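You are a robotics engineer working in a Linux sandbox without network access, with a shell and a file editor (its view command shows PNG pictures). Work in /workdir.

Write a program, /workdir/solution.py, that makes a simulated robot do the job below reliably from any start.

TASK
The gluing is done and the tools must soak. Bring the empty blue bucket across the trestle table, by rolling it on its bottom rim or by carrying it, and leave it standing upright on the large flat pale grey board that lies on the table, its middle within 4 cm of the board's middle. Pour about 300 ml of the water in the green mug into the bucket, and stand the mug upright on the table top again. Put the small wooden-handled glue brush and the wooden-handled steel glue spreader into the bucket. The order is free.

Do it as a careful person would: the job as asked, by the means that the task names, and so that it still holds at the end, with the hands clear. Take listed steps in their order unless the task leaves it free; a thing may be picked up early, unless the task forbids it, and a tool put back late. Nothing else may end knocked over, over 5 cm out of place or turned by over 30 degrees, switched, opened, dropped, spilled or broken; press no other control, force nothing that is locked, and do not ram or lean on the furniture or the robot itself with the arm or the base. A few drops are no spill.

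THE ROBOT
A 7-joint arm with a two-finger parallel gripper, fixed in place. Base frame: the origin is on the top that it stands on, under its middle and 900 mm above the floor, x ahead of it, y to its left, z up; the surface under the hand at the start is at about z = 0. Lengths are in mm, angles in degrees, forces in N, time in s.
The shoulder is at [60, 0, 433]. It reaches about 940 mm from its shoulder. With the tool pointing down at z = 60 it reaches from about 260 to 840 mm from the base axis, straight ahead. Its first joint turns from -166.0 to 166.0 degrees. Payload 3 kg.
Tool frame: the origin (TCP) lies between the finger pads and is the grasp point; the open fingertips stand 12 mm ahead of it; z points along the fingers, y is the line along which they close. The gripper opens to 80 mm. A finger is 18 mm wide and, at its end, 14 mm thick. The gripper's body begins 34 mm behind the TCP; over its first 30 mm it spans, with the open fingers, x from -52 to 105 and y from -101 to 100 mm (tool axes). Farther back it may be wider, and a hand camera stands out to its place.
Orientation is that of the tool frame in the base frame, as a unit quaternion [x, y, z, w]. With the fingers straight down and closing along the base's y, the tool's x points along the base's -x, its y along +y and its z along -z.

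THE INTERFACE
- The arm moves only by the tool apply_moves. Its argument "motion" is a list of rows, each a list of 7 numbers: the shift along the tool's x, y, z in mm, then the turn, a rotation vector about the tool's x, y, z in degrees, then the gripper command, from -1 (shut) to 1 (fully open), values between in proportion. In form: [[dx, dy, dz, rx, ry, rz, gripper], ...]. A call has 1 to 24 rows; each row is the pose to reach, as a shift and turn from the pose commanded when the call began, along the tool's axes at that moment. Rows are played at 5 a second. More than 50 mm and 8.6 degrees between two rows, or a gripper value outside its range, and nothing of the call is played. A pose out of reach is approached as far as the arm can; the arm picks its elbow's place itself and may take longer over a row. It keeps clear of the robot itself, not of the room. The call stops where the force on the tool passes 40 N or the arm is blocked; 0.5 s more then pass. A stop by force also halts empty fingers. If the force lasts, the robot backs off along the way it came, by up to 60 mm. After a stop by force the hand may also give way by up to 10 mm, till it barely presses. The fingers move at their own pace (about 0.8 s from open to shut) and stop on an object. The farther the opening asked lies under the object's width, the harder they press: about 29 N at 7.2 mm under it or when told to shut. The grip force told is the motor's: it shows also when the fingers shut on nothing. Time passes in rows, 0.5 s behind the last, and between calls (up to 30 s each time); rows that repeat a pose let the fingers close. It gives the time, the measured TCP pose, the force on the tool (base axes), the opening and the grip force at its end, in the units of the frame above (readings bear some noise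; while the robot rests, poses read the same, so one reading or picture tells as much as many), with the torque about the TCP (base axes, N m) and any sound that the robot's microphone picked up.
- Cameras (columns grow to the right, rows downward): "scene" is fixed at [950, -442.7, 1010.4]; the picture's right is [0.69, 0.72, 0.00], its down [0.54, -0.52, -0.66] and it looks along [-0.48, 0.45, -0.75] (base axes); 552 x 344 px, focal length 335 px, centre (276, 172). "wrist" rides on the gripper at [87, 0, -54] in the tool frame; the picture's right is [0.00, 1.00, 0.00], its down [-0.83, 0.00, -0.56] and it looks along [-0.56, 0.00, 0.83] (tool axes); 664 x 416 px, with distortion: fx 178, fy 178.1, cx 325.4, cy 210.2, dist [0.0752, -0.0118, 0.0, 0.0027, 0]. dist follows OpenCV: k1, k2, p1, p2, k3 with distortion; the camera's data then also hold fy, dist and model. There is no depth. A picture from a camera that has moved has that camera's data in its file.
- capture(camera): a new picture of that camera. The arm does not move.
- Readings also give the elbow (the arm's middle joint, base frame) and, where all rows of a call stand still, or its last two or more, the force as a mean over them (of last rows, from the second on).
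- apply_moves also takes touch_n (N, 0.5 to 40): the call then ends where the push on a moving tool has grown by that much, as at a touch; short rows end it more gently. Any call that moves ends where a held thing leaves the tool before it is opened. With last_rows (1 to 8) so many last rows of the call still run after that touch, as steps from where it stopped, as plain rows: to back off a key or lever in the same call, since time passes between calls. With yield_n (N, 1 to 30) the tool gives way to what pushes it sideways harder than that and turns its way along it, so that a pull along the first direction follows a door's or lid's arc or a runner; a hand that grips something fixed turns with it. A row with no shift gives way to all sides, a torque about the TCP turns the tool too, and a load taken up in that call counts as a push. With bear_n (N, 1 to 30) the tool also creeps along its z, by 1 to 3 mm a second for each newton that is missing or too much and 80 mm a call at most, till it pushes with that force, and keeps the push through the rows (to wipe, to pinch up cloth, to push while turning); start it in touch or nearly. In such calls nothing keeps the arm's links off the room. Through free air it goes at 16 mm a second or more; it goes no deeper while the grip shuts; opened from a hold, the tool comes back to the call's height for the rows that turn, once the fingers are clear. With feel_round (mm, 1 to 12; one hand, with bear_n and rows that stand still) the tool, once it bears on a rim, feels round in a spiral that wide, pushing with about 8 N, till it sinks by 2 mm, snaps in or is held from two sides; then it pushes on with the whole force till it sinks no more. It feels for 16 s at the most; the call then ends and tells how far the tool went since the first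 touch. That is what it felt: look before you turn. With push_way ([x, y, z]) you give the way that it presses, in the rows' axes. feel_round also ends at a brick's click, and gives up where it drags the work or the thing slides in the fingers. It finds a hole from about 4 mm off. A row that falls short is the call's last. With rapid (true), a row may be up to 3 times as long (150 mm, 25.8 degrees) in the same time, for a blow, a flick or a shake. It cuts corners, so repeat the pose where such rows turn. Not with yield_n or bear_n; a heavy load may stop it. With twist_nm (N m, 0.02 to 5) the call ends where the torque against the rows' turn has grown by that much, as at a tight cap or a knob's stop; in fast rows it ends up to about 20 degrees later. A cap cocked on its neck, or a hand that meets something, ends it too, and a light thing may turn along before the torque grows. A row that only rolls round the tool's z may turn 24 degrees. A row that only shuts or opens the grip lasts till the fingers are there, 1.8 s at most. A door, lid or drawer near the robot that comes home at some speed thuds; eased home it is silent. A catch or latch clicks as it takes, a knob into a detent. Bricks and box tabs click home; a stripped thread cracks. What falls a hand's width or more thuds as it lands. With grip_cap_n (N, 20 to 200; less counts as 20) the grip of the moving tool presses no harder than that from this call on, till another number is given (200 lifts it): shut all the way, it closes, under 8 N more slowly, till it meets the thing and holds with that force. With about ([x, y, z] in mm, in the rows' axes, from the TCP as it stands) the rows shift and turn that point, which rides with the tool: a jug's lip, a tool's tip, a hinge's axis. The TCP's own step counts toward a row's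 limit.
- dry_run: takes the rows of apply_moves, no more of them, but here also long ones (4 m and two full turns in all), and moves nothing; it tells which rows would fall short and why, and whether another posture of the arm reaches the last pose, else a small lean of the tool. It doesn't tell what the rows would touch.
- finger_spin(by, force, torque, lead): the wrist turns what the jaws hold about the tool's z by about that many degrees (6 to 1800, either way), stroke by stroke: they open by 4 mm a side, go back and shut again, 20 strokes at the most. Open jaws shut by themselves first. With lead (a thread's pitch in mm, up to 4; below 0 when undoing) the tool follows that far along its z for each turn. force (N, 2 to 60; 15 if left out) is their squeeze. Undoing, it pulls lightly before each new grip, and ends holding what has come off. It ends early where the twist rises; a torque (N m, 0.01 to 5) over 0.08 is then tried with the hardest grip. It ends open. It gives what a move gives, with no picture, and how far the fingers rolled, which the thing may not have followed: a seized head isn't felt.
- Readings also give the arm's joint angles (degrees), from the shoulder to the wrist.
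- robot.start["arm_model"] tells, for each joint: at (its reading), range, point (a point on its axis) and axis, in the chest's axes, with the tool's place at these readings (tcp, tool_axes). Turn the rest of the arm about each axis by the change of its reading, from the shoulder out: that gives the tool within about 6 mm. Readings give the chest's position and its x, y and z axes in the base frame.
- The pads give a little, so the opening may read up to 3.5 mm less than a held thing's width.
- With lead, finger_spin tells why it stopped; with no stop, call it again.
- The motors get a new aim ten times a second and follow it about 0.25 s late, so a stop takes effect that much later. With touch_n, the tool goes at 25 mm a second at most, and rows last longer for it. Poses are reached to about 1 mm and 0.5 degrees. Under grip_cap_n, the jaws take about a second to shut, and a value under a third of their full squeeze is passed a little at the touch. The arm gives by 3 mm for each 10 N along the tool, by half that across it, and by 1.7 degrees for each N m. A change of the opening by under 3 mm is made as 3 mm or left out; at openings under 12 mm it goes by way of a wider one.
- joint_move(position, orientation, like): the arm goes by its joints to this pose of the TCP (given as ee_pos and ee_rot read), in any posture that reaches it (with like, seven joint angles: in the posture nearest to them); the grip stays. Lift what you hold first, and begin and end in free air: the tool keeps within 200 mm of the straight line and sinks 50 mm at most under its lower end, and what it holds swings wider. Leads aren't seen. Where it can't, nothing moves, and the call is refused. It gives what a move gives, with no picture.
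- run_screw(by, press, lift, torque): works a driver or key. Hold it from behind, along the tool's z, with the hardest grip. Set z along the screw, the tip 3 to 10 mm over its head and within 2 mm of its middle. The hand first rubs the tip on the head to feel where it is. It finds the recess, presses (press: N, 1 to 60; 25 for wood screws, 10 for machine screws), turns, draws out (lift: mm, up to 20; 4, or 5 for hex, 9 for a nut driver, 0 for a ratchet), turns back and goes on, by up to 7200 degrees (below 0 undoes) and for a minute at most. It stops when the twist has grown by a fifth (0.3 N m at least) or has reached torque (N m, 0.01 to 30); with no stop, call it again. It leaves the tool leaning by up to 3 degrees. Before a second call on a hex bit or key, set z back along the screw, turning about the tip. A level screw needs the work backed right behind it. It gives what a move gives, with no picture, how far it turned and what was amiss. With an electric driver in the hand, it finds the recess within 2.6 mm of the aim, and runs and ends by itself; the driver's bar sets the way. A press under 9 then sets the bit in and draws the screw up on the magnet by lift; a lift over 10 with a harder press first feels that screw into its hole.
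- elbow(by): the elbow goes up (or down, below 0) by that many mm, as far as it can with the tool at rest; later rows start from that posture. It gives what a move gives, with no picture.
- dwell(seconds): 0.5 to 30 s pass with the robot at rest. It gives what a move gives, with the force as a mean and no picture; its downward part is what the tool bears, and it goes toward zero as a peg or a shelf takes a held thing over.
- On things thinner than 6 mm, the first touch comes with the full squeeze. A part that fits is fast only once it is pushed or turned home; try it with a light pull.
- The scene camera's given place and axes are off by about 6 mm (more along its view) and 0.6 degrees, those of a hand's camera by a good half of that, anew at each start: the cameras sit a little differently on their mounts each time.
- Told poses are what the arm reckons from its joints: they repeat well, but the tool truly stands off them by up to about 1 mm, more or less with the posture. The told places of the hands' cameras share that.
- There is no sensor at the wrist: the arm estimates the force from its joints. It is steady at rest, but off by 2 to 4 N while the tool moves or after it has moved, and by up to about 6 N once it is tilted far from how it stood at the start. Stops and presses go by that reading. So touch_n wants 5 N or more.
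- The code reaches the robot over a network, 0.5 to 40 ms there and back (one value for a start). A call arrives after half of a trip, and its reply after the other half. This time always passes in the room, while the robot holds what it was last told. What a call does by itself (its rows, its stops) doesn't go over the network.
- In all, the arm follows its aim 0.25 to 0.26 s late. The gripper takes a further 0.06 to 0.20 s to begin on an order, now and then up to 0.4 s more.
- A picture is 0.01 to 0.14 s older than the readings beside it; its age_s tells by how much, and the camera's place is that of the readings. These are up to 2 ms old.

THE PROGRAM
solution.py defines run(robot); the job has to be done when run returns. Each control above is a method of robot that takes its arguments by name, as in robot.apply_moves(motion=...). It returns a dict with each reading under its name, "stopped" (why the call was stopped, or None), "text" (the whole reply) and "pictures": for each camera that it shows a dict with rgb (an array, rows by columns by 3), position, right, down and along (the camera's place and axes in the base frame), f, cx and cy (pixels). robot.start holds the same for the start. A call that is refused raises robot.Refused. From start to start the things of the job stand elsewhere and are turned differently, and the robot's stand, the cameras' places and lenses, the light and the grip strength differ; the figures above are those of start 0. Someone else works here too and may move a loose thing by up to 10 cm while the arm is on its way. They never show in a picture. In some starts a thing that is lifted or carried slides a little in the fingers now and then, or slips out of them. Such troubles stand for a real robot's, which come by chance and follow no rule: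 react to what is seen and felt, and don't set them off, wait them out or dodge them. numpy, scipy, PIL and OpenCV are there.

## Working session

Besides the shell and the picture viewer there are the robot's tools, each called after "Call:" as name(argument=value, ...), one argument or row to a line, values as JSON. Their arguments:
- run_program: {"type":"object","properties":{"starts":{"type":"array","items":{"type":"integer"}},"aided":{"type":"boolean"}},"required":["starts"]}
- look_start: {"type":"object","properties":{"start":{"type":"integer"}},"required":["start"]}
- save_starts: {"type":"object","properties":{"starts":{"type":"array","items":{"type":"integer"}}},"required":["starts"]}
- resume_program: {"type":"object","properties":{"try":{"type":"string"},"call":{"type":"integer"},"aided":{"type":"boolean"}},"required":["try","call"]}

Start 0 reads:
time_s: 0.0
ee_pos: [336.1, -270.7, 556.3]
ee_rot: [0.0, 1.0, 0.0, 0.0]
contact_force: [0.0, 0.0, 0.0]
ft_torque: [0.0, 0.0, 0.0]
gripper_width: 80.1
gripper_force: 0.0
joint angles: [-26.4, -32.4, -14.0, 130.7, -7.6, 81.0, -37.1]
elbow: [-39.9, 26.8, 743.0]
chest position: [-0.1, -0.0, 433.0]
chest axes: [[1.0, 0.0, 0.0], [0.0, 1.0, 0.0], [0.0, 0.0, 1.0]]
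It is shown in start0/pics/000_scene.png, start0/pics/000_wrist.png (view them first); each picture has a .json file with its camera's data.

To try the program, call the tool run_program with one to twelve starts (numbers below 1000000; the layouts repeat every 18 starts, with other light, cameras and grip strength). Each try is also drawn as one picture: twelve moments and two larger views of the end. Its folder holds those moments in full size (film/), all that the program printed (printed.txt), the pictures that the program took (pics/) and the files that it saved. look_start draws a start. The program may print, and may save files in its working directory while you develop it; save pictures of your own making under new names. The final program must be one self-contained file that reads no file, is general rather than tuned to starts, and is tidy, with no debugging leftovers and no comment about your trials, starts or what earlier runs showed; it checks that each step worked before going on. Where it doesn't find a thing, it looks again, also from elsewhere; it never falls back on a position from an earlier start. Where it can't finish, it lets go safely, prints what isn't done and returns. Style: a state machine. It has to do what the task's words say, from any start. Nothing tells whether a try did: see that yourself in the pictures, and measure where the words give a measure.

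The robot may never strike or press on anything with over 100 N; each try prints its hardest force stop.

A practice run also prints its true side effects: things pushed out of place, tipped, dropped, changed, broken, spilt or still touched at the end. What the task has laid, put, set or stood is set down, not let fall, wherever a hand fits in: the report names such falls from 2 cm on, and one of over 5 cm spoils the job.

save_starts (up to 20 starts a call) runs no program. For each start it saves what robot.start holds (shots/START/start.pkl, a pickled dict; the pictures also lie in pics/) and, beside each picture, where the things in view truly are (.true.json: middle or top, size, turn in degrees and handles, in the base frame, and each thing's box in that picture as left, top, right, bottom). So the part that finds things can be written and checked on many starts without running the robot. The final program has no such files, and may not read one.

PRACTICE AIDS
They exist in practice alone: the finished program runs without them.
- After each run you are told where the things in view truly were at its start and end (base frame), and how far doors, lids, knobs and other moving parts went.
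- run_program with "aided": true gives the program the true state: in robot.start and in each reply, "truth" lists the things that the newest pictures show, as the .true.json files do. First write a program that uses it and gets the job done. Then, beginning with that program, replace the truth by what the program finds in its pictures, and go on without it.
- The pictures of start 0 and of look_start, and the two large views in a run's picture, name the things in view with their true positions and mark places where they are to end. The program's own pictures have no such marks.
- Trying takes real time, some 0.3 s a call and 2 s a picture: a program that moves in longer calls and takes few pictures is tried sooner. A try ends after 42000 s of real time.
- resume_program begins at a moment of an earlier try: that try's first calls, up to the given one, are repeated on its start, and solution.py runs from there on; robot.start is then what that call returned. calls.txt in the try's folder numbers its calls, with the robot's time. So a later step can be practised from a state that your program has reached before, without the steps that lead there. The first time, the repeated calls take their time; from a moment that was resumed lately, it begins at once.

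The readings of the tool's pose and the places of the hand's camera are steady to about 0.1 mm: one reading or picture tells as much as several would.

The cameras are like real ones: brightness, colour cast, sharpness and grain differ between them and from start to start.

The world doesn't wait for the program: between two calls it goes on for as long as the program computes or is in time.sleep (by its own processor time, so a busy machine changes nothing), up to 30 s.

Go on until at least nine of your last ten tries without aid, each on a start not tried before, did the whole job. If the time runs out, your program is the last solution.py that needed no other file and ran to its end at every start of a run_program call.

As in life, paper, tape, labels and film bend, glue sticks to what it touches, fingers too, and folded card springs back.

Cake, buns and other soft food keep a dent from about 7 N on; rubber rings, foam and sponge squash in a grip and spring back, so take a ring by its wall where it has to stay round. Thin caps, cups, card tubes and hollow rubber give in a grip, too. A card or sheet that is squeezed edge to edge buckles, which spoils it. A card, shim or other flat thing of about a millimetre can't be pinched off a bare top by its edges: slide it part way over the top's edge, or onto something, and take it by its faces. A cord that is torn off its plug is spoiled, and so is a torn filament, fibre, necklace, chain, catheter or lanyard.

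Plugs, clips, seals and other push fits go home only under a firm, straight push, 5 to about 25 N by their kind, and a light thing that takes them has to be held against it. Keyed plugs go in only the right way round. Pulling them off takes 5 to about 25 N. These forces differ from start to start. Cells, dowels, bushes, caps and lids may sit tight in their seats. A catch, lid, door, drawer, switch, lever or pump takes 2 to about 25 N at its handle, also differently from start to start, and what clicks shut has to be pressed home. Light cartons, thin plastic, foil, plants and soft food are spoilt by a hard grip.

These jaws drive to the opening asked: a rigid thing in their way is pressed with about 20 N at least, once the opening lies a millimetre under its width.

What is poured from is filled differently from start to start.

```bash
cd /workdir; ls -laR . | head -50; cat start0/pics/*.json; nproc; free -g; python3 -c "import cv2, scipy, numpy; print(cv2.__version__, scipy.__version__, numpy.__version__)"; pip list 2>/dev/null | head -50
```

```text
.:
total 16
drwxr-xr-x  4 agent agent 4096 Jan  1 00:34 .
drwxr-xr-x 22 root  root  4096 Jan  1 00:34 ..
drwxr-xr-x  2 agent agent 4096 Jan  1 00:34 pics
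drwxr-xr-x  3 agent agent 4096 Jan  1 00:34 start0

./pics:
total 8
drwxr-xr-x 2 agent agent 4096 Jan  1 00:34 .
drwxr-xr-x 4 agent agent 4096 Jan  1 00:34 ..

./start0:
total 12
drwxr-xr-x 3 agent agent 4096 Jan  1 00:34 .
drwxr-xr-x 4 agent agent 4096 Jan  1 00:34 ..
drwxr-xr-x 2 agent agent 4096 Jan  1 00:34 pics

./start0/pics:
total 676
drwxr-xr-x 2 agent agent   4096 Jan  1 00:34 .
drwxr-xr-x 3 agent agent   4096 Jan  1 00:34 ..
-rw-r--r-- 1 agent agent    196 Jan  1  1970 000_scene.json
-rw-r--r-- 1 agent agent 309374 Jan  1  1970 000_scene.png
-rw-r--r-- 1 agent agent    268 Jan  1  1970 000_wrist.json
-rw-r--r-- 1 agent agent 360678 Jan  1  1970 000_wrist.png
{"position": [950.0, -442.7, 1010.4], "right": [0.6912, 0.7227, 0.0], "down": [0.5444, -0.5206, -0.6577], "along": [-0.4754, 0.4546, -0.7532], "f": 334.7, "cx": 276.0, "cy": 172.0, "age_s": 0.124}{"position": [249.9, -270.3, 609.8], "right": [0.0002, 1.0, 0.0017], "down": [0.8279, -0.0011, 0.5608], "along": [0.5608, 0.0013, -0.8279], "f": 178.0, "cx": 325.4, "cy": 210.2, "fy": 178.1, "dist": [0.0752, -0.0118, 0.0, 0.0027, 0], "model": "radial", "age_s": 0.017}2
               total        used        free      shared  buff/cache   available
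Mem:               3           0           3           0           0           3
Swap:              0           0           0
4.12.0 1.16.1 2.3.5
```

View /workdir/start0/pics/000_scene.png

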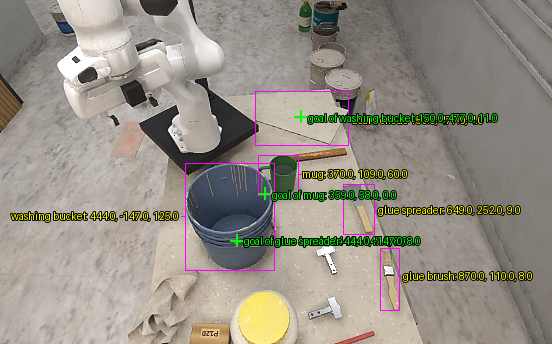

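View /workdir/start0/pics/000_wrist.png

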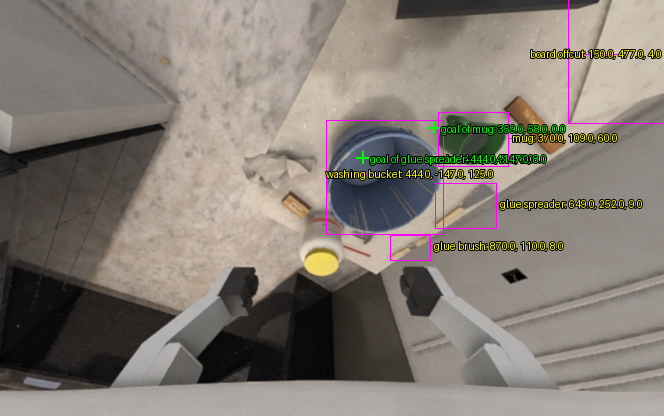

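Call:
save_starts(
  starts=[0,1,2,3,4,5,6,7,8,9,10,11,12,13,14,15,16,17],
)

```text
shots/0: start.pkl, pics/000_scene.true.json, pics/000_wrist.true.json
shots/1: start.pkl, pics/000_scene.true.json, pics/000_wrist.true.json
shots/2: start.pkl, pics/000_scene.true.json, pics/000_wrist.true.json
shots/3: start.pkl, pics/000_scene.true.json, pics/000_wrist.true.json
shots/4: start.pkl, pics/000_scene.true.json, pics/000_wrist.true.json
shots/5: start.pkl, pics/000_scene.true.json, pics/000_wrist.true.json
shots/6: start.pkl, pics/000_scene.true.json, pics/000_wrist.true.json
shots/7: start.pkl, pics/000_scene.true.json, pics/000_wrist.true.json
shots/8: start.pkl, pics/000_scene.true.json, pics/000_wrist.true.json
shots/9: start.pkl, pics/000_scene.true.json, pics/000_wrist.true.json
shots/10: start.pkl, pics/000_scene.true.json, pics/000_wrist.true.json
shots/11: start.pkl, pics/000_scene.true.json, pics/000_wrist.true.json
shots/12: start.pkl, pics/000_scene.true.json, pics/000_wrist.true.json
shots/13: start.pkl, pics/000_scene.true.json, pics/000_wrist.true.json
shots/14: start.pkl, pics/000_scene.true.json, pics/000_wrist.true.json
shots/15: start.pkl, pics/000_scene.true.json, pics/000_wrist.true.json
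shots/16: start.pkl, pics/000_scene.true.json, pics/000_wrist.true.json
shots/17: start.pkl, pics/000_scene.true.json, pics/000_wrist.true.json
```

```bash
cd /workdir; ls -R shots/0; cat shots/0/pics/000_scene.true.json; echo; cat shots/0/pics/000_wrist.true.json; python3 -c "
import pickle
d=pickle.load(open('shots/0/start.pkl','rb'))
for k,v in d.items():
    if k=='pictures':
        for c,p in v.items():
            print(c,{a:(b.shape if hasattr(b,'shape') else b) for a,b in p.items()})
    else: print(k,':',v)
"
```

```text
shots/0:
pics
start.pkl

shots/0/pics:
000_scene.json
000_scene.png
000_scene.true.json
000_wrist.json
000_wrist.png
000_wrist.true.json
{"time_s": 0.0, "things": [{"name": "washing bucket", "centre": [444.0, -147.0, 125.0], "size": [240.0, 240.0, 250.0], "yaw": 153.0, "tilt": 0, "foot_top_z": [0.0, 250.0], "box": [185, 163, 274, 270]}, {"name": "board offcut", "centre": [150.0, 477.0, 4.0], "size": [250.0, 360.0, 8.0], "yaw": -69.0, "tilt": 0, "foot_top_z": [0.0, 8.0], "box": [255, 91, 348, 145]}, {"name": "mug", "centre": [370.0, 109.0, 60.0], "size": [143.0, 100.0, 120.0], "yaw": 46.0, "tilt": 0, "foot_top_z": [0.0, 120.0], "box": [258, 155, 298, 195]}, {"name": "trestle table", "top": [359.0, 58.0, 0.0], "size": [740.0, 1200.0], "yaw": -127.0}, {"name": "glue brush", "centre": [870.0, 110.0, 8.0], "size": [200.0, 30.0, 15.0], "yaw": -45.0, "tilt": 0, "foot_top_z": [0.0, 15.0], "box": [380, 248, 399, 310]}, {"name": "glue spreader", "centre": [649.0, 252.0, 9.0], "size": [210.0, 70.0, 18.0], "yaw": -35.0, "tilt": 0, "foot_top_z": [0.0, 18.0], "box": [343, 184, 374, 234]}]}
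{"time_s": 0.0, "things": [{"name": "washing bucket", "centre": [444.0, -147.0, 125.0], "size": [240.0, 240.0, 250.0], "yaw": 153.0, "tilt": 0, "foot_top_z": [0.0, 250.0], "box": [326, 120, 443, 234]}, {"name": "board offcut", "centre": [150.0, 477.0, 4.0], "size": [250.0, 360.0, 8.0], "yaw": -69.0, "tilt": 0, "foot_top_z": [0.0, 8.0], "box": [568, -10, 681, 123]}, {"name": "mug", "centre": [370.0, 109.0, 60.0], "size": [143.0, 100.0, 120.0], "yaw": 46.0, "tilt": 0, "foot_top_z": [0.0, 120.0], "box": [438, 112, 508, 166]}, {"name": "trestle table", "top": [359.0, 58.0, 0.0], "size": [740.0, 1200.0], "yaw": -127.0}, {"name": "glue brush", "centre": [870.0, 110.0, 8.0], "size": [200.0, 30.0, 15.0], "yaw": -45.0, "tilt": 0, "foot_top_z": [0.0, 15.0], "box": [390, 235, 430, 260]}, {"name": "glue spreader", "centre": [649.0, 252.0, 9.0], "size": [210.0, 70.0, 18.0], "yaw": -35.0, "tilt": 0, "foot_top_z": [0.0, 18.0], "box": [435, 183, 496, 228]}]}stopped : None
text : time_s: 0.0
ee_pos: [336.1, -270.7, 556.3]
ee_rot: [0.0, 1.0, 0.0, 0.0]
contact_force: [0.0, 0.0, 0.0]
ft_torque: [0.0, 0.0, 0.0]
gripper_width: 80.1
gripper_force: 0.0
joint angles: [-26.4, -32.4, -14.0, 130.7, -7.6, 81.0, -37.1]
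elbow: [-39.9, 26.8, 743.0]
chest position: [-0.1, -0.0, 433.0]
chest axes: [[1.0, 0.0, 0.0], [0.0, 1.0, 0.0], [0.0, 0.0, 1.0]]
time_s : 0.0
ee_pos : [336.1, -270.7, 556.3]
ee_rot : [0.0, 1.0, 0.0, 0.0]
contact_force : [0.0, 0.0, 0.0]
ft_torque : [0.0, 0.0, 0.0]
gripper_width : 80.1
gripper_force : 0.0
joint angles : [-26.4, -32.4, -14.0, 130.7, -7.6, 81.0, -37.1]
elbow : [-39.9, 26.8, 743.0]
chest position : [-0.1, -0.0, 433.0]
chest axes : [[1.0, 0.0, 0.0], [0.0, 1.0, 0.0], [0.0, 0.0, 1.0]]
scene {'position': (3,), 'right': (3,), 'down': (3,), 'along': (3,), 'f': 334.7, 'cx': 276.0, 'cy': 172.0, 'age_s': 0.124, 'rgb': (344, 552, 3)}
wrist {'position': (3,), 'right': (3,), 'down': (3,), 'along': (3,), 'f': 178.0, 'cx': 325.4, 'cy': 210.2, 'fy': 178.1, 'dist': (5,), 'model': 'radial', 'age_s': 0.017, 'rgb': (416, 664, 3)}
arm_model : {'at': [-26.38, -32.44, -14.02, 130.74, -7.55, 81.03, -37.12], 'range': [[-164.0, 164.0], [-99.0, 99.0], [-164.0, 164.0], [6.0, 174.0], [-164.0, 164.0], [-33.0, 179.0], [-209.0, 119.0]], 'point': [[60.0, 0.0, 0.0], [60.0, 0.0, 0.0], [-91.8, 75.3, 266.7], [-40.2, 27.4, 309.7], [266.0, -217.7, 330.3], [266.0, -217.7, 330.3], [336.2, -270.7, 223.3]], 'axis': [[0.0, 0.0, 1.0], [0.4443, 0.8959, 0.0], [-0.4805, 0.2383, 0.844], [0.6143, 0.7783, 0.1299], [0.7879, -0.5956, -0.1565], [0.6031, 0.7977, 0.0001], [-0.0004, 0.0004, -1.0]], 'slides': [False, False, False, False, False, False, False], 'tcp': [336.1, -270.7, 123.3], 'tool_axes': [[-1.0, -0.0006, 0.0004], [-0.0006, 1.0, 0.0004], [-0.0004, 0.0004, -1.0]]}
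```

```bash
cd /workdir; cat > /tmp/sum.py <<'E'
import pickle, json, numpy as np
from PIL import Image
for s in range(18):
    d=pickle.load(open(f'shots/{s}/start.pkl','rb'))
    t=json.load(open(f'shots/{s}/pics/000_scene.true.json'))
    t2=json.load(open(f'shots/{s}/pics/000_wrist.true.json'))
    print(s,d['ee_pos'],d['ee_rot'],d['chest position'],d['pictures']['scene']['position'],d['pictures']['scene']['f'],d['pictures']['scene']['rgb'].shape,d['pictures']['wrist']['f'],d['pictures']['wrist']['rgb'].shape)
    seen=set()
    for th in t['things']+t2['things']:
        if th['name'] in seen: continue
        seen.add(th['name'])
        c=th.get('centre',th.get('top'))
        print('    %-16s'%th['name'],c,th['size'],th['yaw'],'r=%.0f'%np.hypot(c[0],c[1]), {k:v for k,v in th.items() if k not in('name','centre','top','size','yaw','box','foot_top_z','tilt')})
E
python3 /tmp/sum.py
cat > /tmp/mont.py <<'E'
import sys
from PIL import Image
def mont(files,out,cols,scale=1):
    ims=[Image.open(f).convert('RGB') for f in files]
    w=int(max(i.width for i in ims)*scale);h=int(max(i.height for i in ims)*scale)
    rows=(len(ims)+cols-1)//cols
    M=Image.new('RGB',(w*cols,h*rows))
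    for k,i in enumerate(ims):
        M.paste(i.resize((int(i.width*scale),int(i.height*scale)),Image.LANCZOS),((k%cols)*w,(k//cols)*h))
    M.save(out)
if __name__=='__main__':
    mont(sys.argv[4:],sys.argv[1],int(sys.argv[2]),float(sys.argv[3]))
E
python3 /tmp/mont.py /tmp/m1.png 3 1.15 $(for i in 0 1 2 3 4 5 6 7 8; do echo shots/$i/pics/000_scene.png; done)
python3 /tmp/mont.py /tmp/m2.png 3 1.15 $(for i in 9 10 11 12 13 14 15 16 17; do echo shots/$i/pics/000_scene.png; done)
```

```text
0 [336.1, -270.7, 556.3] [0.0, 1.0, 0.0, 0.0] [-0.1, -0.0, 433.0] [ 950.  -442.7 1010.4] 334.7 (344, 552, 3) 178.0 (416, 664, 3)
    washing bucket   [444.0, -147.0, 125.0] [240.0, 240.0, 250.0] 153.0 r=468 {}
    board offcut     [150.0, 477.0, 4.0] [250.0, 360.0, 8.0] -69.0 r=500 {}
    mug              [370.0, 109.0, 60.0] [143.0, 100.0, 120.0] 46.0 r=386 {}
    trestle table    [359.0, 58.0, 0.0] [740.0, 1200.0] -127.0 r=364 {}
    glue brush       [870.0, 110.0, 8.0] [200.0, 30.0, 15.0] -45.0 r=877 {}
    glue spreader    [649.0, 252.0, 9.0] [210.0, 70.0, 18.0] -35.0 r=696 {}
1 [392.0, 122.6, 517.4] [0.0, 1.0, 0.0, 0.0] [-0.0, 0.0, 432.9] [ 830.5 -484.2  913.8] 373.1 (344, 552, 3) 178.0 (416, 664, 3)
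    washing bucket   [457.0, -31.0, 125.0] [240.0, 240.0, 250.0] 136.0 r=458 {}
    board offcut     [64.0, 416.0, 4.0] [250.0, 360.0, 8.0] -48.0 r=421 {}
    mug              [405.0, 233.0, 60.0] [143.0, 100.0, 120.0] 95.0 r=467 {}
    trestle table    [324.0, 93.0, 0.0] [740.0, 1200.0] -127.0 r=337 {}
    glue brush       [803.0, 115.0, 8.0] [200.0, 30.0, 15.0] 97.0 r=811 {}
    glue spreader    [566.0, 291.0, 9.0] [210.0, 70.0, 18.0] 134.0 r=636 {}
2 [335.0, -244.9, 582.2] [-0.001, 1.0, 0.0, 0.0] [-0.1, 0.1, 433.0] [ 803.2 -630.9  996.9] 392.3 (344, 552, 3) 178.0 (416, 664, 3)
    washing bucket   [359.0, -166.0, 125.0] [240.0, 240.0, 250.0] -90.0 r=396 {}
    board offcut     [148.0, 465.0, 4.0] [250.0, 360.0, 8.0] -35.0 r=488 {}
    mug              [493.0, 269.0, 60.0] [143.0, 100.0, 120.0] 25.0 r=562 {}
    glue brush       [862.0, 55.0, 8.0] [200.0, 30.0, 15.0] 144.0 r=864 {}
    glue spreader    [629.0, 196.0, 9.0] [210.0, 70.0, 18.0] 53.0 r=659 {}
3 [473.7, -34.1, 522.5] [0.0, 1.0, 0.0, 0.0] [0.1, 0.2, 433.2] [ 444.  -957.3  932.4] 318.7 (344, 552, 3) 178.0 (416, 664, 3)
    washing bucket   [273.0, -436.0, 125.0] [240.0, 240.0, 250.0] 2.0 r=514 {}
    board offcut     [303.0, 300.0, 4.0] [250.0, 360.0, 8.0] 98.0 r=426 {}
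    mug              [478.0, -202.0, 60.0] [143.0, 100.0, 120.0] 63.0 r=519 {}
    trestle table    [295.0, -163.0, 0.0] [740.0, 1200.0] -172.0 r=337 {}
    glue brush       [633.0, -483.0, 8.0] [200.0, 30.0, 15.0] -101.0 r=796 {}
    glue spreader    [638.0, -231.0, 9.0] [210.0, 70.0, 18.0] -80.0 r=679 {}
4 [395.1, -192.7, 588.2] [0.0, 1.0, 0.001, 0.001] [-0.0, -0.1, 433.0] [1108.3 -123.5 1023.2] 304.7 (344, 552, 3) 178.0 (416, 664, 3)
    washing bucket   [489.0, -126.0, 125.0] [240.0, 240.0, 250.0] 45.0 r=505 {}
    board offcut     [126.0, 488.0, 4.0] [250.0, 360.0, 8.0] -52.0 r=504 {}
    mug              [366.0, 60.0, 60.0] [143.0, 100.0, 120.0] -171.0 r=371 {}
    glue brush       [839.0, 82.0, 8.0] [200.0, 30.0, 15.0] -27.0 r=843 {}
    glue spreader    [559.0, 267.0, 9.0] [210.0, 70.0, 18.0] -124.0 r=619 {}
5 [315.0, 377.0, 514.7] [0.0, 1.0, 0.0, -0.001] [-0.0, 0.0, 433.1] [ 802.1 -581.1  873.1] 354.6 (344, 552, 3) 178.0 (416, 664, 3)
    washing bucket   [537.0, -149.0, 125.0] [240.0, 240.0, 250.0] -130.0 r=557 {}
    board offcut     [118.0, 476.0, 4.0] [250.0, 360.0, 8.0] 27.0 r=490 {}
    mug              [452.0, 128.0, 60.0] [143.0, 100.0, 120.0] 88.0 r=470 {}
    trestle table    [359.0, 58.0, 0.0] [740.0, 1200.0] -127.0 r=364 {}
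    glue brush       [812.0, 120.0, 8.0] [200.0, 30.0, 15.0] -69.0 r=821 {}
    glue spreader    [578.0, 314.0, 9.0] [210.0, 70.0, 18.0] 128.0 r=658 {}
6 [492.7, 12.7, 540.5] [0.0, 1.0, 0.0, 0.0] [0.0, 0.1, 432.9] [1085.5  105.9 1090.4] 325.4 (344, 552, 3) 178.0 (416, 664, 3)
    washing bucket   [491.0, -208.0, 125.0] [240.0, 240.0, 250.0] 148.0 r=533 {}
    board offcut     [158.0, 443.0, 4.0] [250.0, 360.0, 8.0] -132.0 r=470 {}
    mug              [399.0, 40.0, 60.0] [143.0, 100.0, 120.0] -173.0 r=401 {}
    trestle table    [359.0, -13.0, 0.0] [740.0, 1200.0] -127.0 r=359 {}
    glue brush       [812.0, 11.0, 8.0] [200.0, 30.0, 15.0] 146.0 r=812 {}
    glue spreader    [575.0, 180.0, 9.0] [210.0, 70.0, 18.0] 3.0 r=603 {}
7 [431.5, -196.9, 546.7] [-0.002, 1.0, -0.001, -0.001] [0.2, -0.2, 432.9] [1049.9 -388.9  927.8] 316.1 (344, 552, 3) 178.0 (416, 664, 3)
    washing bucket   [509.0, -168.0, 125.0] [240.0, 240.0, 250.0] 45.0 r=536 {}
    board offcut     [61.0, 388.0, 4.0] [250.0, 360.0, 8.0] 118.0 r=393 {}
    mug              [388.0, 81.0, 60.0] [143.0, 100.0, 120.0] -22.0 r=396 {}
    trestle table    [324.0, 22.0, 0.0] [740.0, 1200.0] -127.0 r=325 {}
    glue brush       [796.0, 14.0, 8.0] [200.0, 30.0, 15.0] 151.0 r=796 {}
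    glue spreader    [614.0, 217.0, 9.0] [210.0, 70.0, 18.0] -35.0 r=651 {}
8 [427.0, -178.5, 534.2] [-0.001, 1.0, -0.001, -0.001] [-0.0, -0.1, 433.1] [1100.8 -259.9 1018. ] 291.9 (344, 552, 3) 178.0 (416, 664, 3)
    washing bucket   [444.0, -57.0, 125.0] [240.0, 240.0, 250.0] -128.0 r=448 {}
    board offcut     [48.0, 533.0, 4.0] [250.0, 360.0, 8.0] -78.0 r=535 {}
    mug              [278.0, 143.0, 60.0] [143.0, 100.0, 120.0] 11.0 r=313 {}
    trestle table    [288.0, 128.0, 0.0] [740.0, 1200.0] -127.0 r=315 {}
    glue brush       [883.0, 74.0, 8.0] [200.0, 30.0, 15.0] 145.0 r=886 {}
    glue spreader    [505.0, 380.0, 9.0] [210.0, 70.0, 18.0] -48.0 r=632 {}
    glue jar lid     [672.0, -217.0, 197.0] [116.0, 116.0, 22.0] -145.0 r=706 {}
9 [367.7, 316.9, 488.7] [0.0, 1.0, 0.0, 0.0] [0.1, -0.0, 433.1] [ 760.2 -329.  1127.5] 332.0 (344, 552, 3) 178.0 (416, 664, 3)
    washing bucket   [499.0, -129.0, 125.0] [240.0, 240.0, 250.0] -49.0 r=515 {}
    board offcut     [84.0, 473.0, 4.0] [250.0, 360.0, 8.0] 155.0 r=480 {}
    mug              [413.0, 163.0, 60.0] [143.0, 100.0, 120.0] 148.0 r=444 {}
    trestle table    [324.0, 93.0, 0.0] [740.0, 1200.0] -127.0 r=337 {}
    glue brush       [764.0, 112.0, 8.0] [200.0, 30.0, 15.0] -52.0 r=772 {}
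    glue spreader    [534.0, 257.0, 9.0] [210.0, 70.0, 18.0] -37.0 r=593 {}
10 [375.0, 271.1, 494.6] [-0.002, 1.0, 0.0, 0.0] [0.1, 0.2, 433.1] [1281.2 -126.7 1369.4] 395.1 (344, 552, 3) 178.0 (416, 664, 3)
    washing bucket   [359.0, -64.0, 125.0] [240.0, 240.0, 250.0] -178.0 r=365 {}
    board offcut     [85.0, 381.0, 4.0] [250.0, 360.0, 8.0] -47.0 r=390 {}
    mug              [497.0, 182.0, 60.0] [143.0, 100.0, 120.0] -163.0 r=529 {}
    trestle table    [359.0, 58.0, 0.0] [740.0, 1200.0] -127.0 r=364 {}
    glue brush       [869.0, 80.0, 8.0] [200.0, 30.0, 15.0] -29.0 r=873 {}
    glue spreader    [649.0, 252.0, 9.0] [210.0, 70.0, 18.0] -35.0 r=696 {}
11 [508.1, -198.5, 499.2] [0.0, 1.0, 0.0, 0.0] [0.1, 0.0, 432.9] [ 602.9 -768.5  934.3] 460.8 (344, 552, 3) 178.0 (416, 664, 3)
    washing bucket   [378.0, -192.0, 125.0] [240.0, 240.0, 250.0] -45.0 r=424 {}
    board offcut     [61.0, 399.0, 4.0] [250.0, 360.0, 8.0] 142.0 r=404 {}
    mug              [443.0, 157.0, 60.0] [143.0, 100.0, 120.0] -175.0 r=470 {}
    trestle table    [359.0, 58.0, 0.0] [740.0, 1200.0] -127.0 r=364 {}
    glue brush       [868.0, 81.0, 8.0] [200.0, 30.0, 15.0] 137.0 r=872 {}
    glue spreader    [598.0, 244.0, 9.0] [210.0, 70.0, 18.0] -31.0 r=646 {}
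    glue jar lid     [743.0, -288.0, 197.0] [116.0, 116.0, 22.0] -145.0 r=797 {}
12 [433.4, 35.1, 573.1] [0.0, 1.0, 0.0, 0.0] [-0.1, -0.1, 433.0] [ 646.4 -722.2 1433.4] 472.6 (344, 552, 3) 178.0 (416, 664, 3)
    washing bucket   [387.0, -180.0, 125.0] [240.0, 240.0, 250.0] -44.0 r=427 {}
    board offcut     [32.0, 429.0, 4.0] [250.0, 360.0, 8.0] 160.0 r=430 {}
    mug              [327.0, 85.0, 60.0] [143.0, 100.0, 120.0] 161.0 r=338 {}
    glue brush       [808.0, 67.0, 8.0] [200.0, 30.0, 15.0] -51.0 r=811 {}
    glue spreader    [548.0, 236.0, 9.0] [210.0, 70.0, 18.0] -77.0 r=597 {}
13 [451.0, 20.2, 510.2] [0.001, 1.0, 0.0, 0.0] [-0.1, -0.0, 433.1] [ 342.3 -953.2 1011.1] 323.8 (344, 552, 3) 178.0 (416, 664, 3)
    washing bucket   [279.0, -325.0, 125.0] [240.0, 240.0, 250.0] -169.0 r=428 {}
    board offcut     [444.0, 376.0, 4.0] [250.0, 360.0, 8.0] 86.0 r=582 {}
    mug              [337.0, -86.0, 60.0] [143.0, 100.0, 120.0] 86.0 r=348 {}
    glue brush       [680.0, -524.0, 8.0] [200.0, 30.0, 15.0] 92.0 r=858 {}
    glue spreader    [580.0, -83.0, 9.0] [210.0, 70.0, 18.0] -158.0 r=586 {}
14 [478.9, 258.9, 567.5] [0.0, 1.0, 0.0, 0.0] [0.1, -0.1, 433.1] [ 821.6 -347.8 1111.9] 307.0 (344, 552, 3) 178.0 (416, 664, 3)
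    washing bucket   [335.0, -213.0, 125.0] [240.0, 240.0, 250.0] -54.0 r=397 {}
    board offcut     [94.0, 375.0, 4.0] [250.0, 360.0, 8.0] -59.0 r=387 {}
    mug              [457.0, 165.0, 60.0] [143.0, 100.0, 120.0] 102.0 r=486 {}
    trestle table    [324.0, 22.0, 0.0] [740.0, 1200.0] -127.0 r=325 {}
    glue brush       [764.0, 42.0, 8.0] [200.0, 30.0, 15.0] -52.0 r=765 {}
    glue spreader    [614.0, 217.0, 9.0] [210.0, 70.0, 18.0] -35.0 r=651 {}
15 [452.4, -55.8, 565.2] [0.0, 1.0, 0.0, 0.0] [-0.0, 0.1, 433.1] [1053.1 -199.1 1041.8] 287.4 (344, 552, 3) 178.0 (416, 664, 3)
    washing bucket   [362.0, -238.0, 125.0] [240.0, 240.0, 250.0] 169.0 r=433 {}
    board offcut     [-1.0, 377.0, 4.0] [250.0, 360.0, 8.0] -34.0 r=377 {}
    mug              [436.0, 207.0, 60.0] [143.0, 100.0, 120.0] 52.0 r=483 {}
    trestle table    [359.0, 58.0, 0.0] [740.0, 1200.0] -127.0 r=364 {}
    glue brush       [846.0, 67.0, 8.0] [200.0, 30.0, 15.0] -75.0 r=849 {}
    glue spreader    [587.0, 280.0, 9.0] [210.0, 70.0, 18.0] -47.0 r=650 {}
16 [431.3, -46.0, 504.5] [0.0, 1.0, 0.0, 0.0] [0.0, 0.1, 433.0] [  206.  -1238.1  1232.3] 449.5 (344, 552, 3) 178.0 (416, 664, 3)
    washing bucket   [132.0, -412.0, 125.0] [240.0, 240.0, 250.0] -162.0 r=433 {}
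    board offcut     [403.0, 239.0, 4.0] [250.0, 360.0, 8.0] 86.0 r=469 {}
    mug              [374.0, -246.0, 60.0] [143.0, 100.0, 120.0] 177.0 r=448 {}
    trestle table    [295.0, -263.0, 0.0] [740.0, 1200.0] -172.0 r=395 {}
    glue brush       [645.0, -557.0, 8.0] [200.0, 30.0, 15.0] -114.0 r=852 {}
    glue spreader    [606.0, -317.0, 9.0] [210.0, 70.0, 18.0] -119.0 r=684 {}
17 [456.2, -247.5, 549.4] [0.0, 1.0, 0.0, 0.001] [0.0, 0.1, 432.9] [1077.3  225.3 1140. ] 297.0 (344, 552, 3) 178.0 (416, 664, 3)
    washing bucket   [395.0, -180.0, 125.0] [240.0, 240.0, 250.0] 149.0 r=434 {}
    board offcut     [180.0, 319.0, 4.0] [250.0, 360.0, 8.0] -34.0 r=366 {}
    mug              [487.0, 123.0, 60.0] [143.0, 100.0, 120.0] 21.0 r=502 {}
    trestle table    [430.0, -13.0, 0.0] [740.0, 1200.0] -127.0 r=430 {}
    glue brush       [924.0, 25.0, 8.0] [200.0, 30.0, 15.0] -18.0 r=924 {}
    glue spreader    [679.0, 104.0, 9.0] [210.0, 70.0, 18.0] -140.0 r=687 {}
```

View /tmp/m1.png

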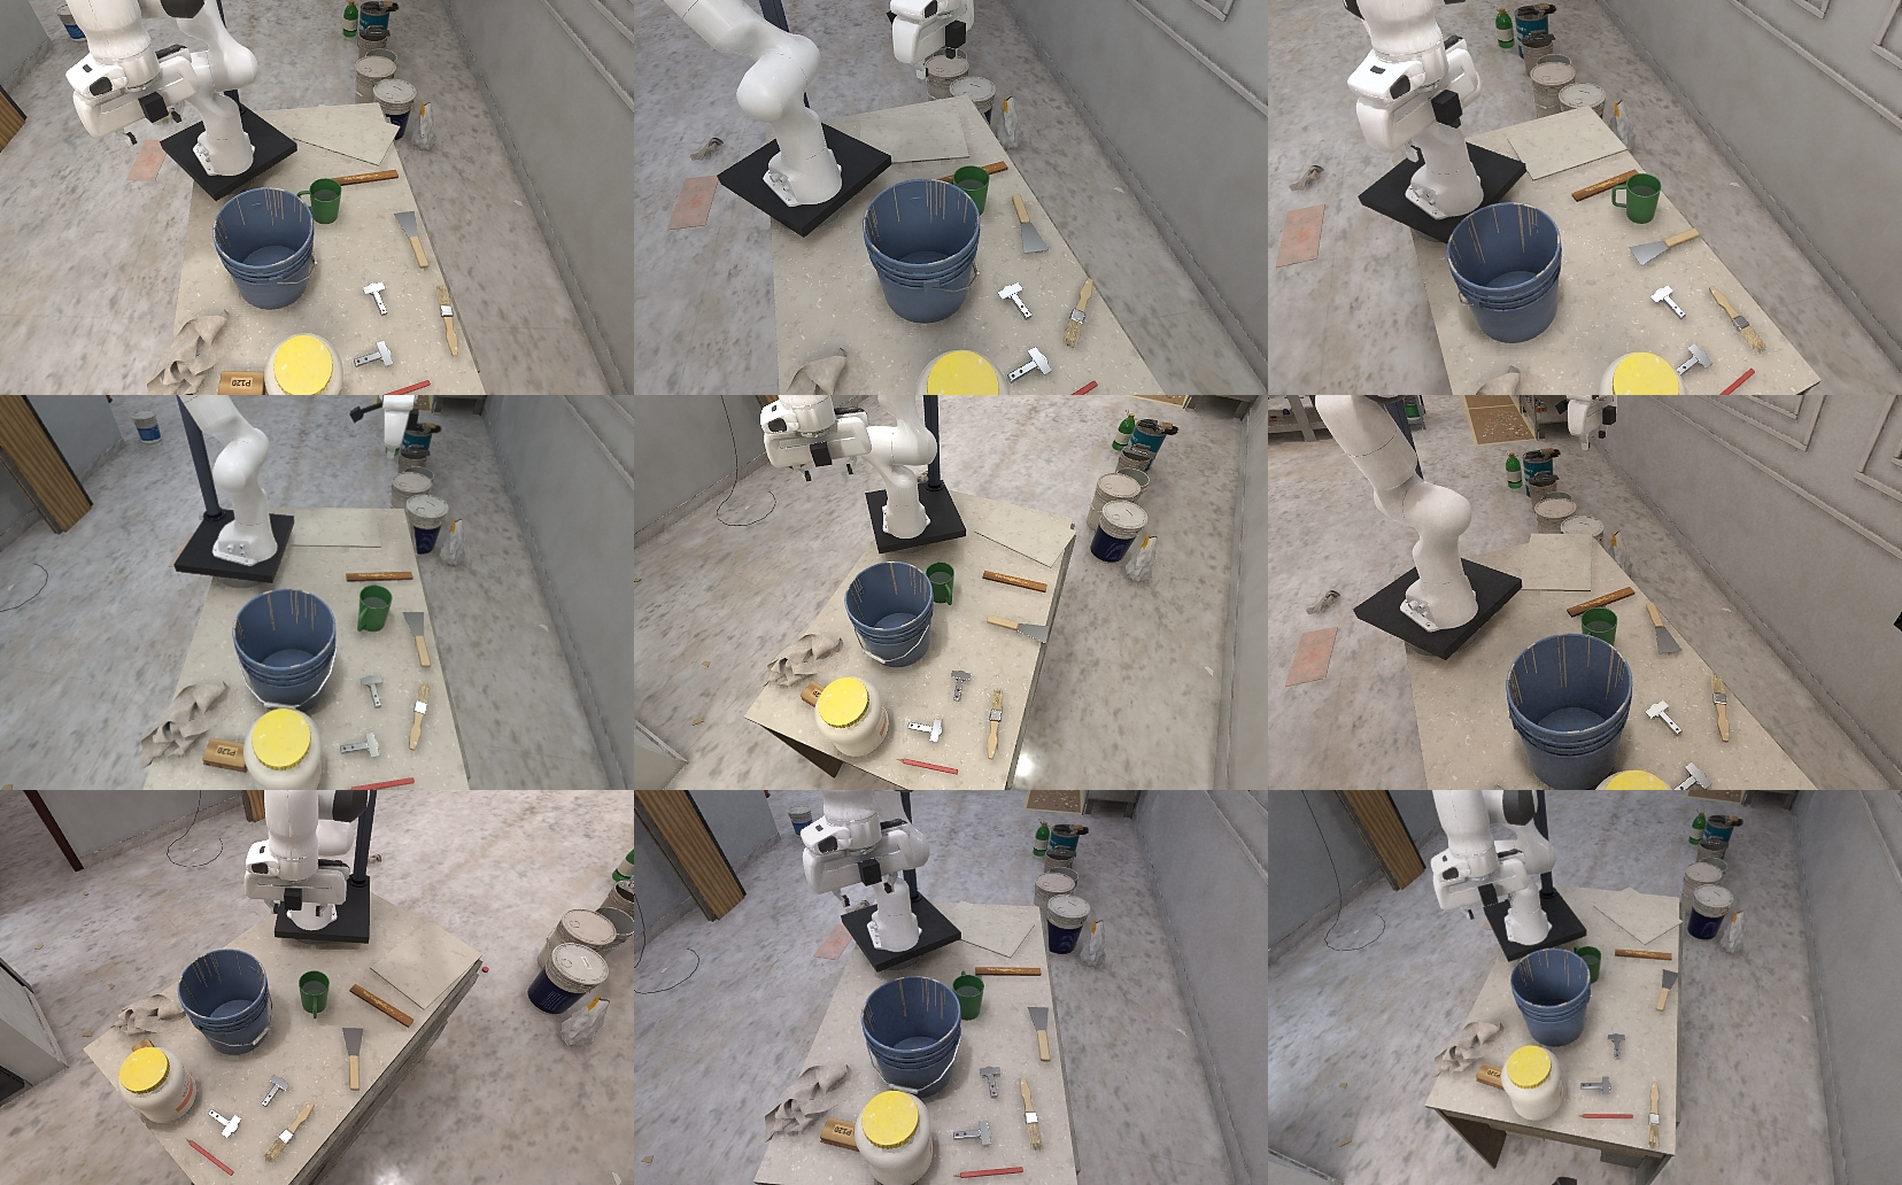

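View /tmp/m2.png

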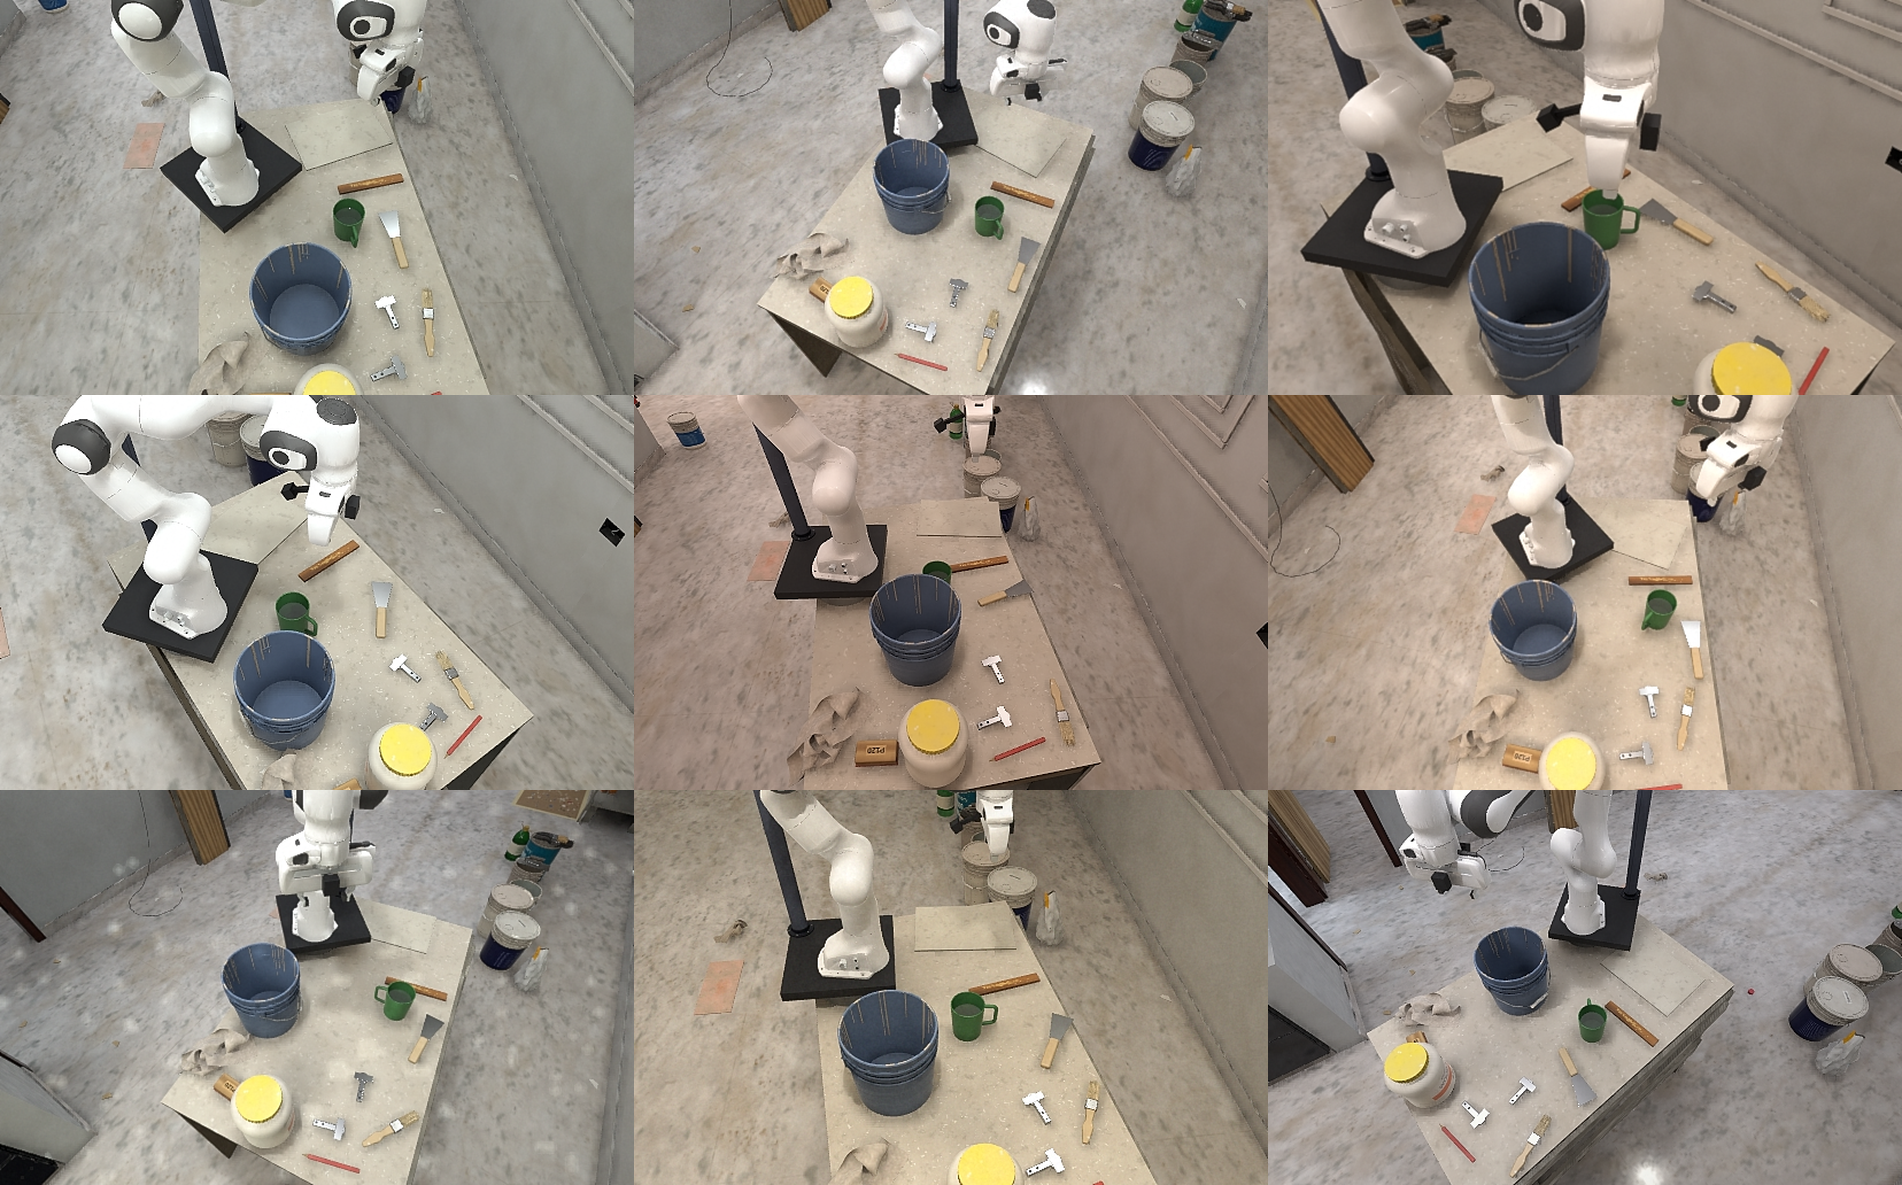

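```bash
cd /workdir; python3 /tmp/mont.py /tmp/m3.png 3 1.0 $(for i in 1 3 5 6 9 10 12 13 14; do echo shots/$i/pics/000_wrist.png; done)
python3 - <<'E'
import json
from PIL import Image
ims=[]
for s in [2,11,12,16,9,3,14,15]:
    t=json.load(open(f'shots/{s}/pics/000_scene.true.json'))
    im=Image.open(f'shots/{s}/pics/000_scene.png')
    for th in t['things']:
        if th['name']=='mug':
            b=th['box'];cx=(b[0]+b[2])//2;cy=(b[1]+b[3])//2
            ims.append(im.crop((cx-35,cy-35,cx+35,cy+35)).resize((420,420),Image.BICUBIC))
M=Image.new('RGB',(420*4,840))
for k,i in enumerate(ims): M.paste(i,((k%4)*420,(k//4)*420))
M.save('/tmp/m4.png')
E
```

```text
(no output)
```

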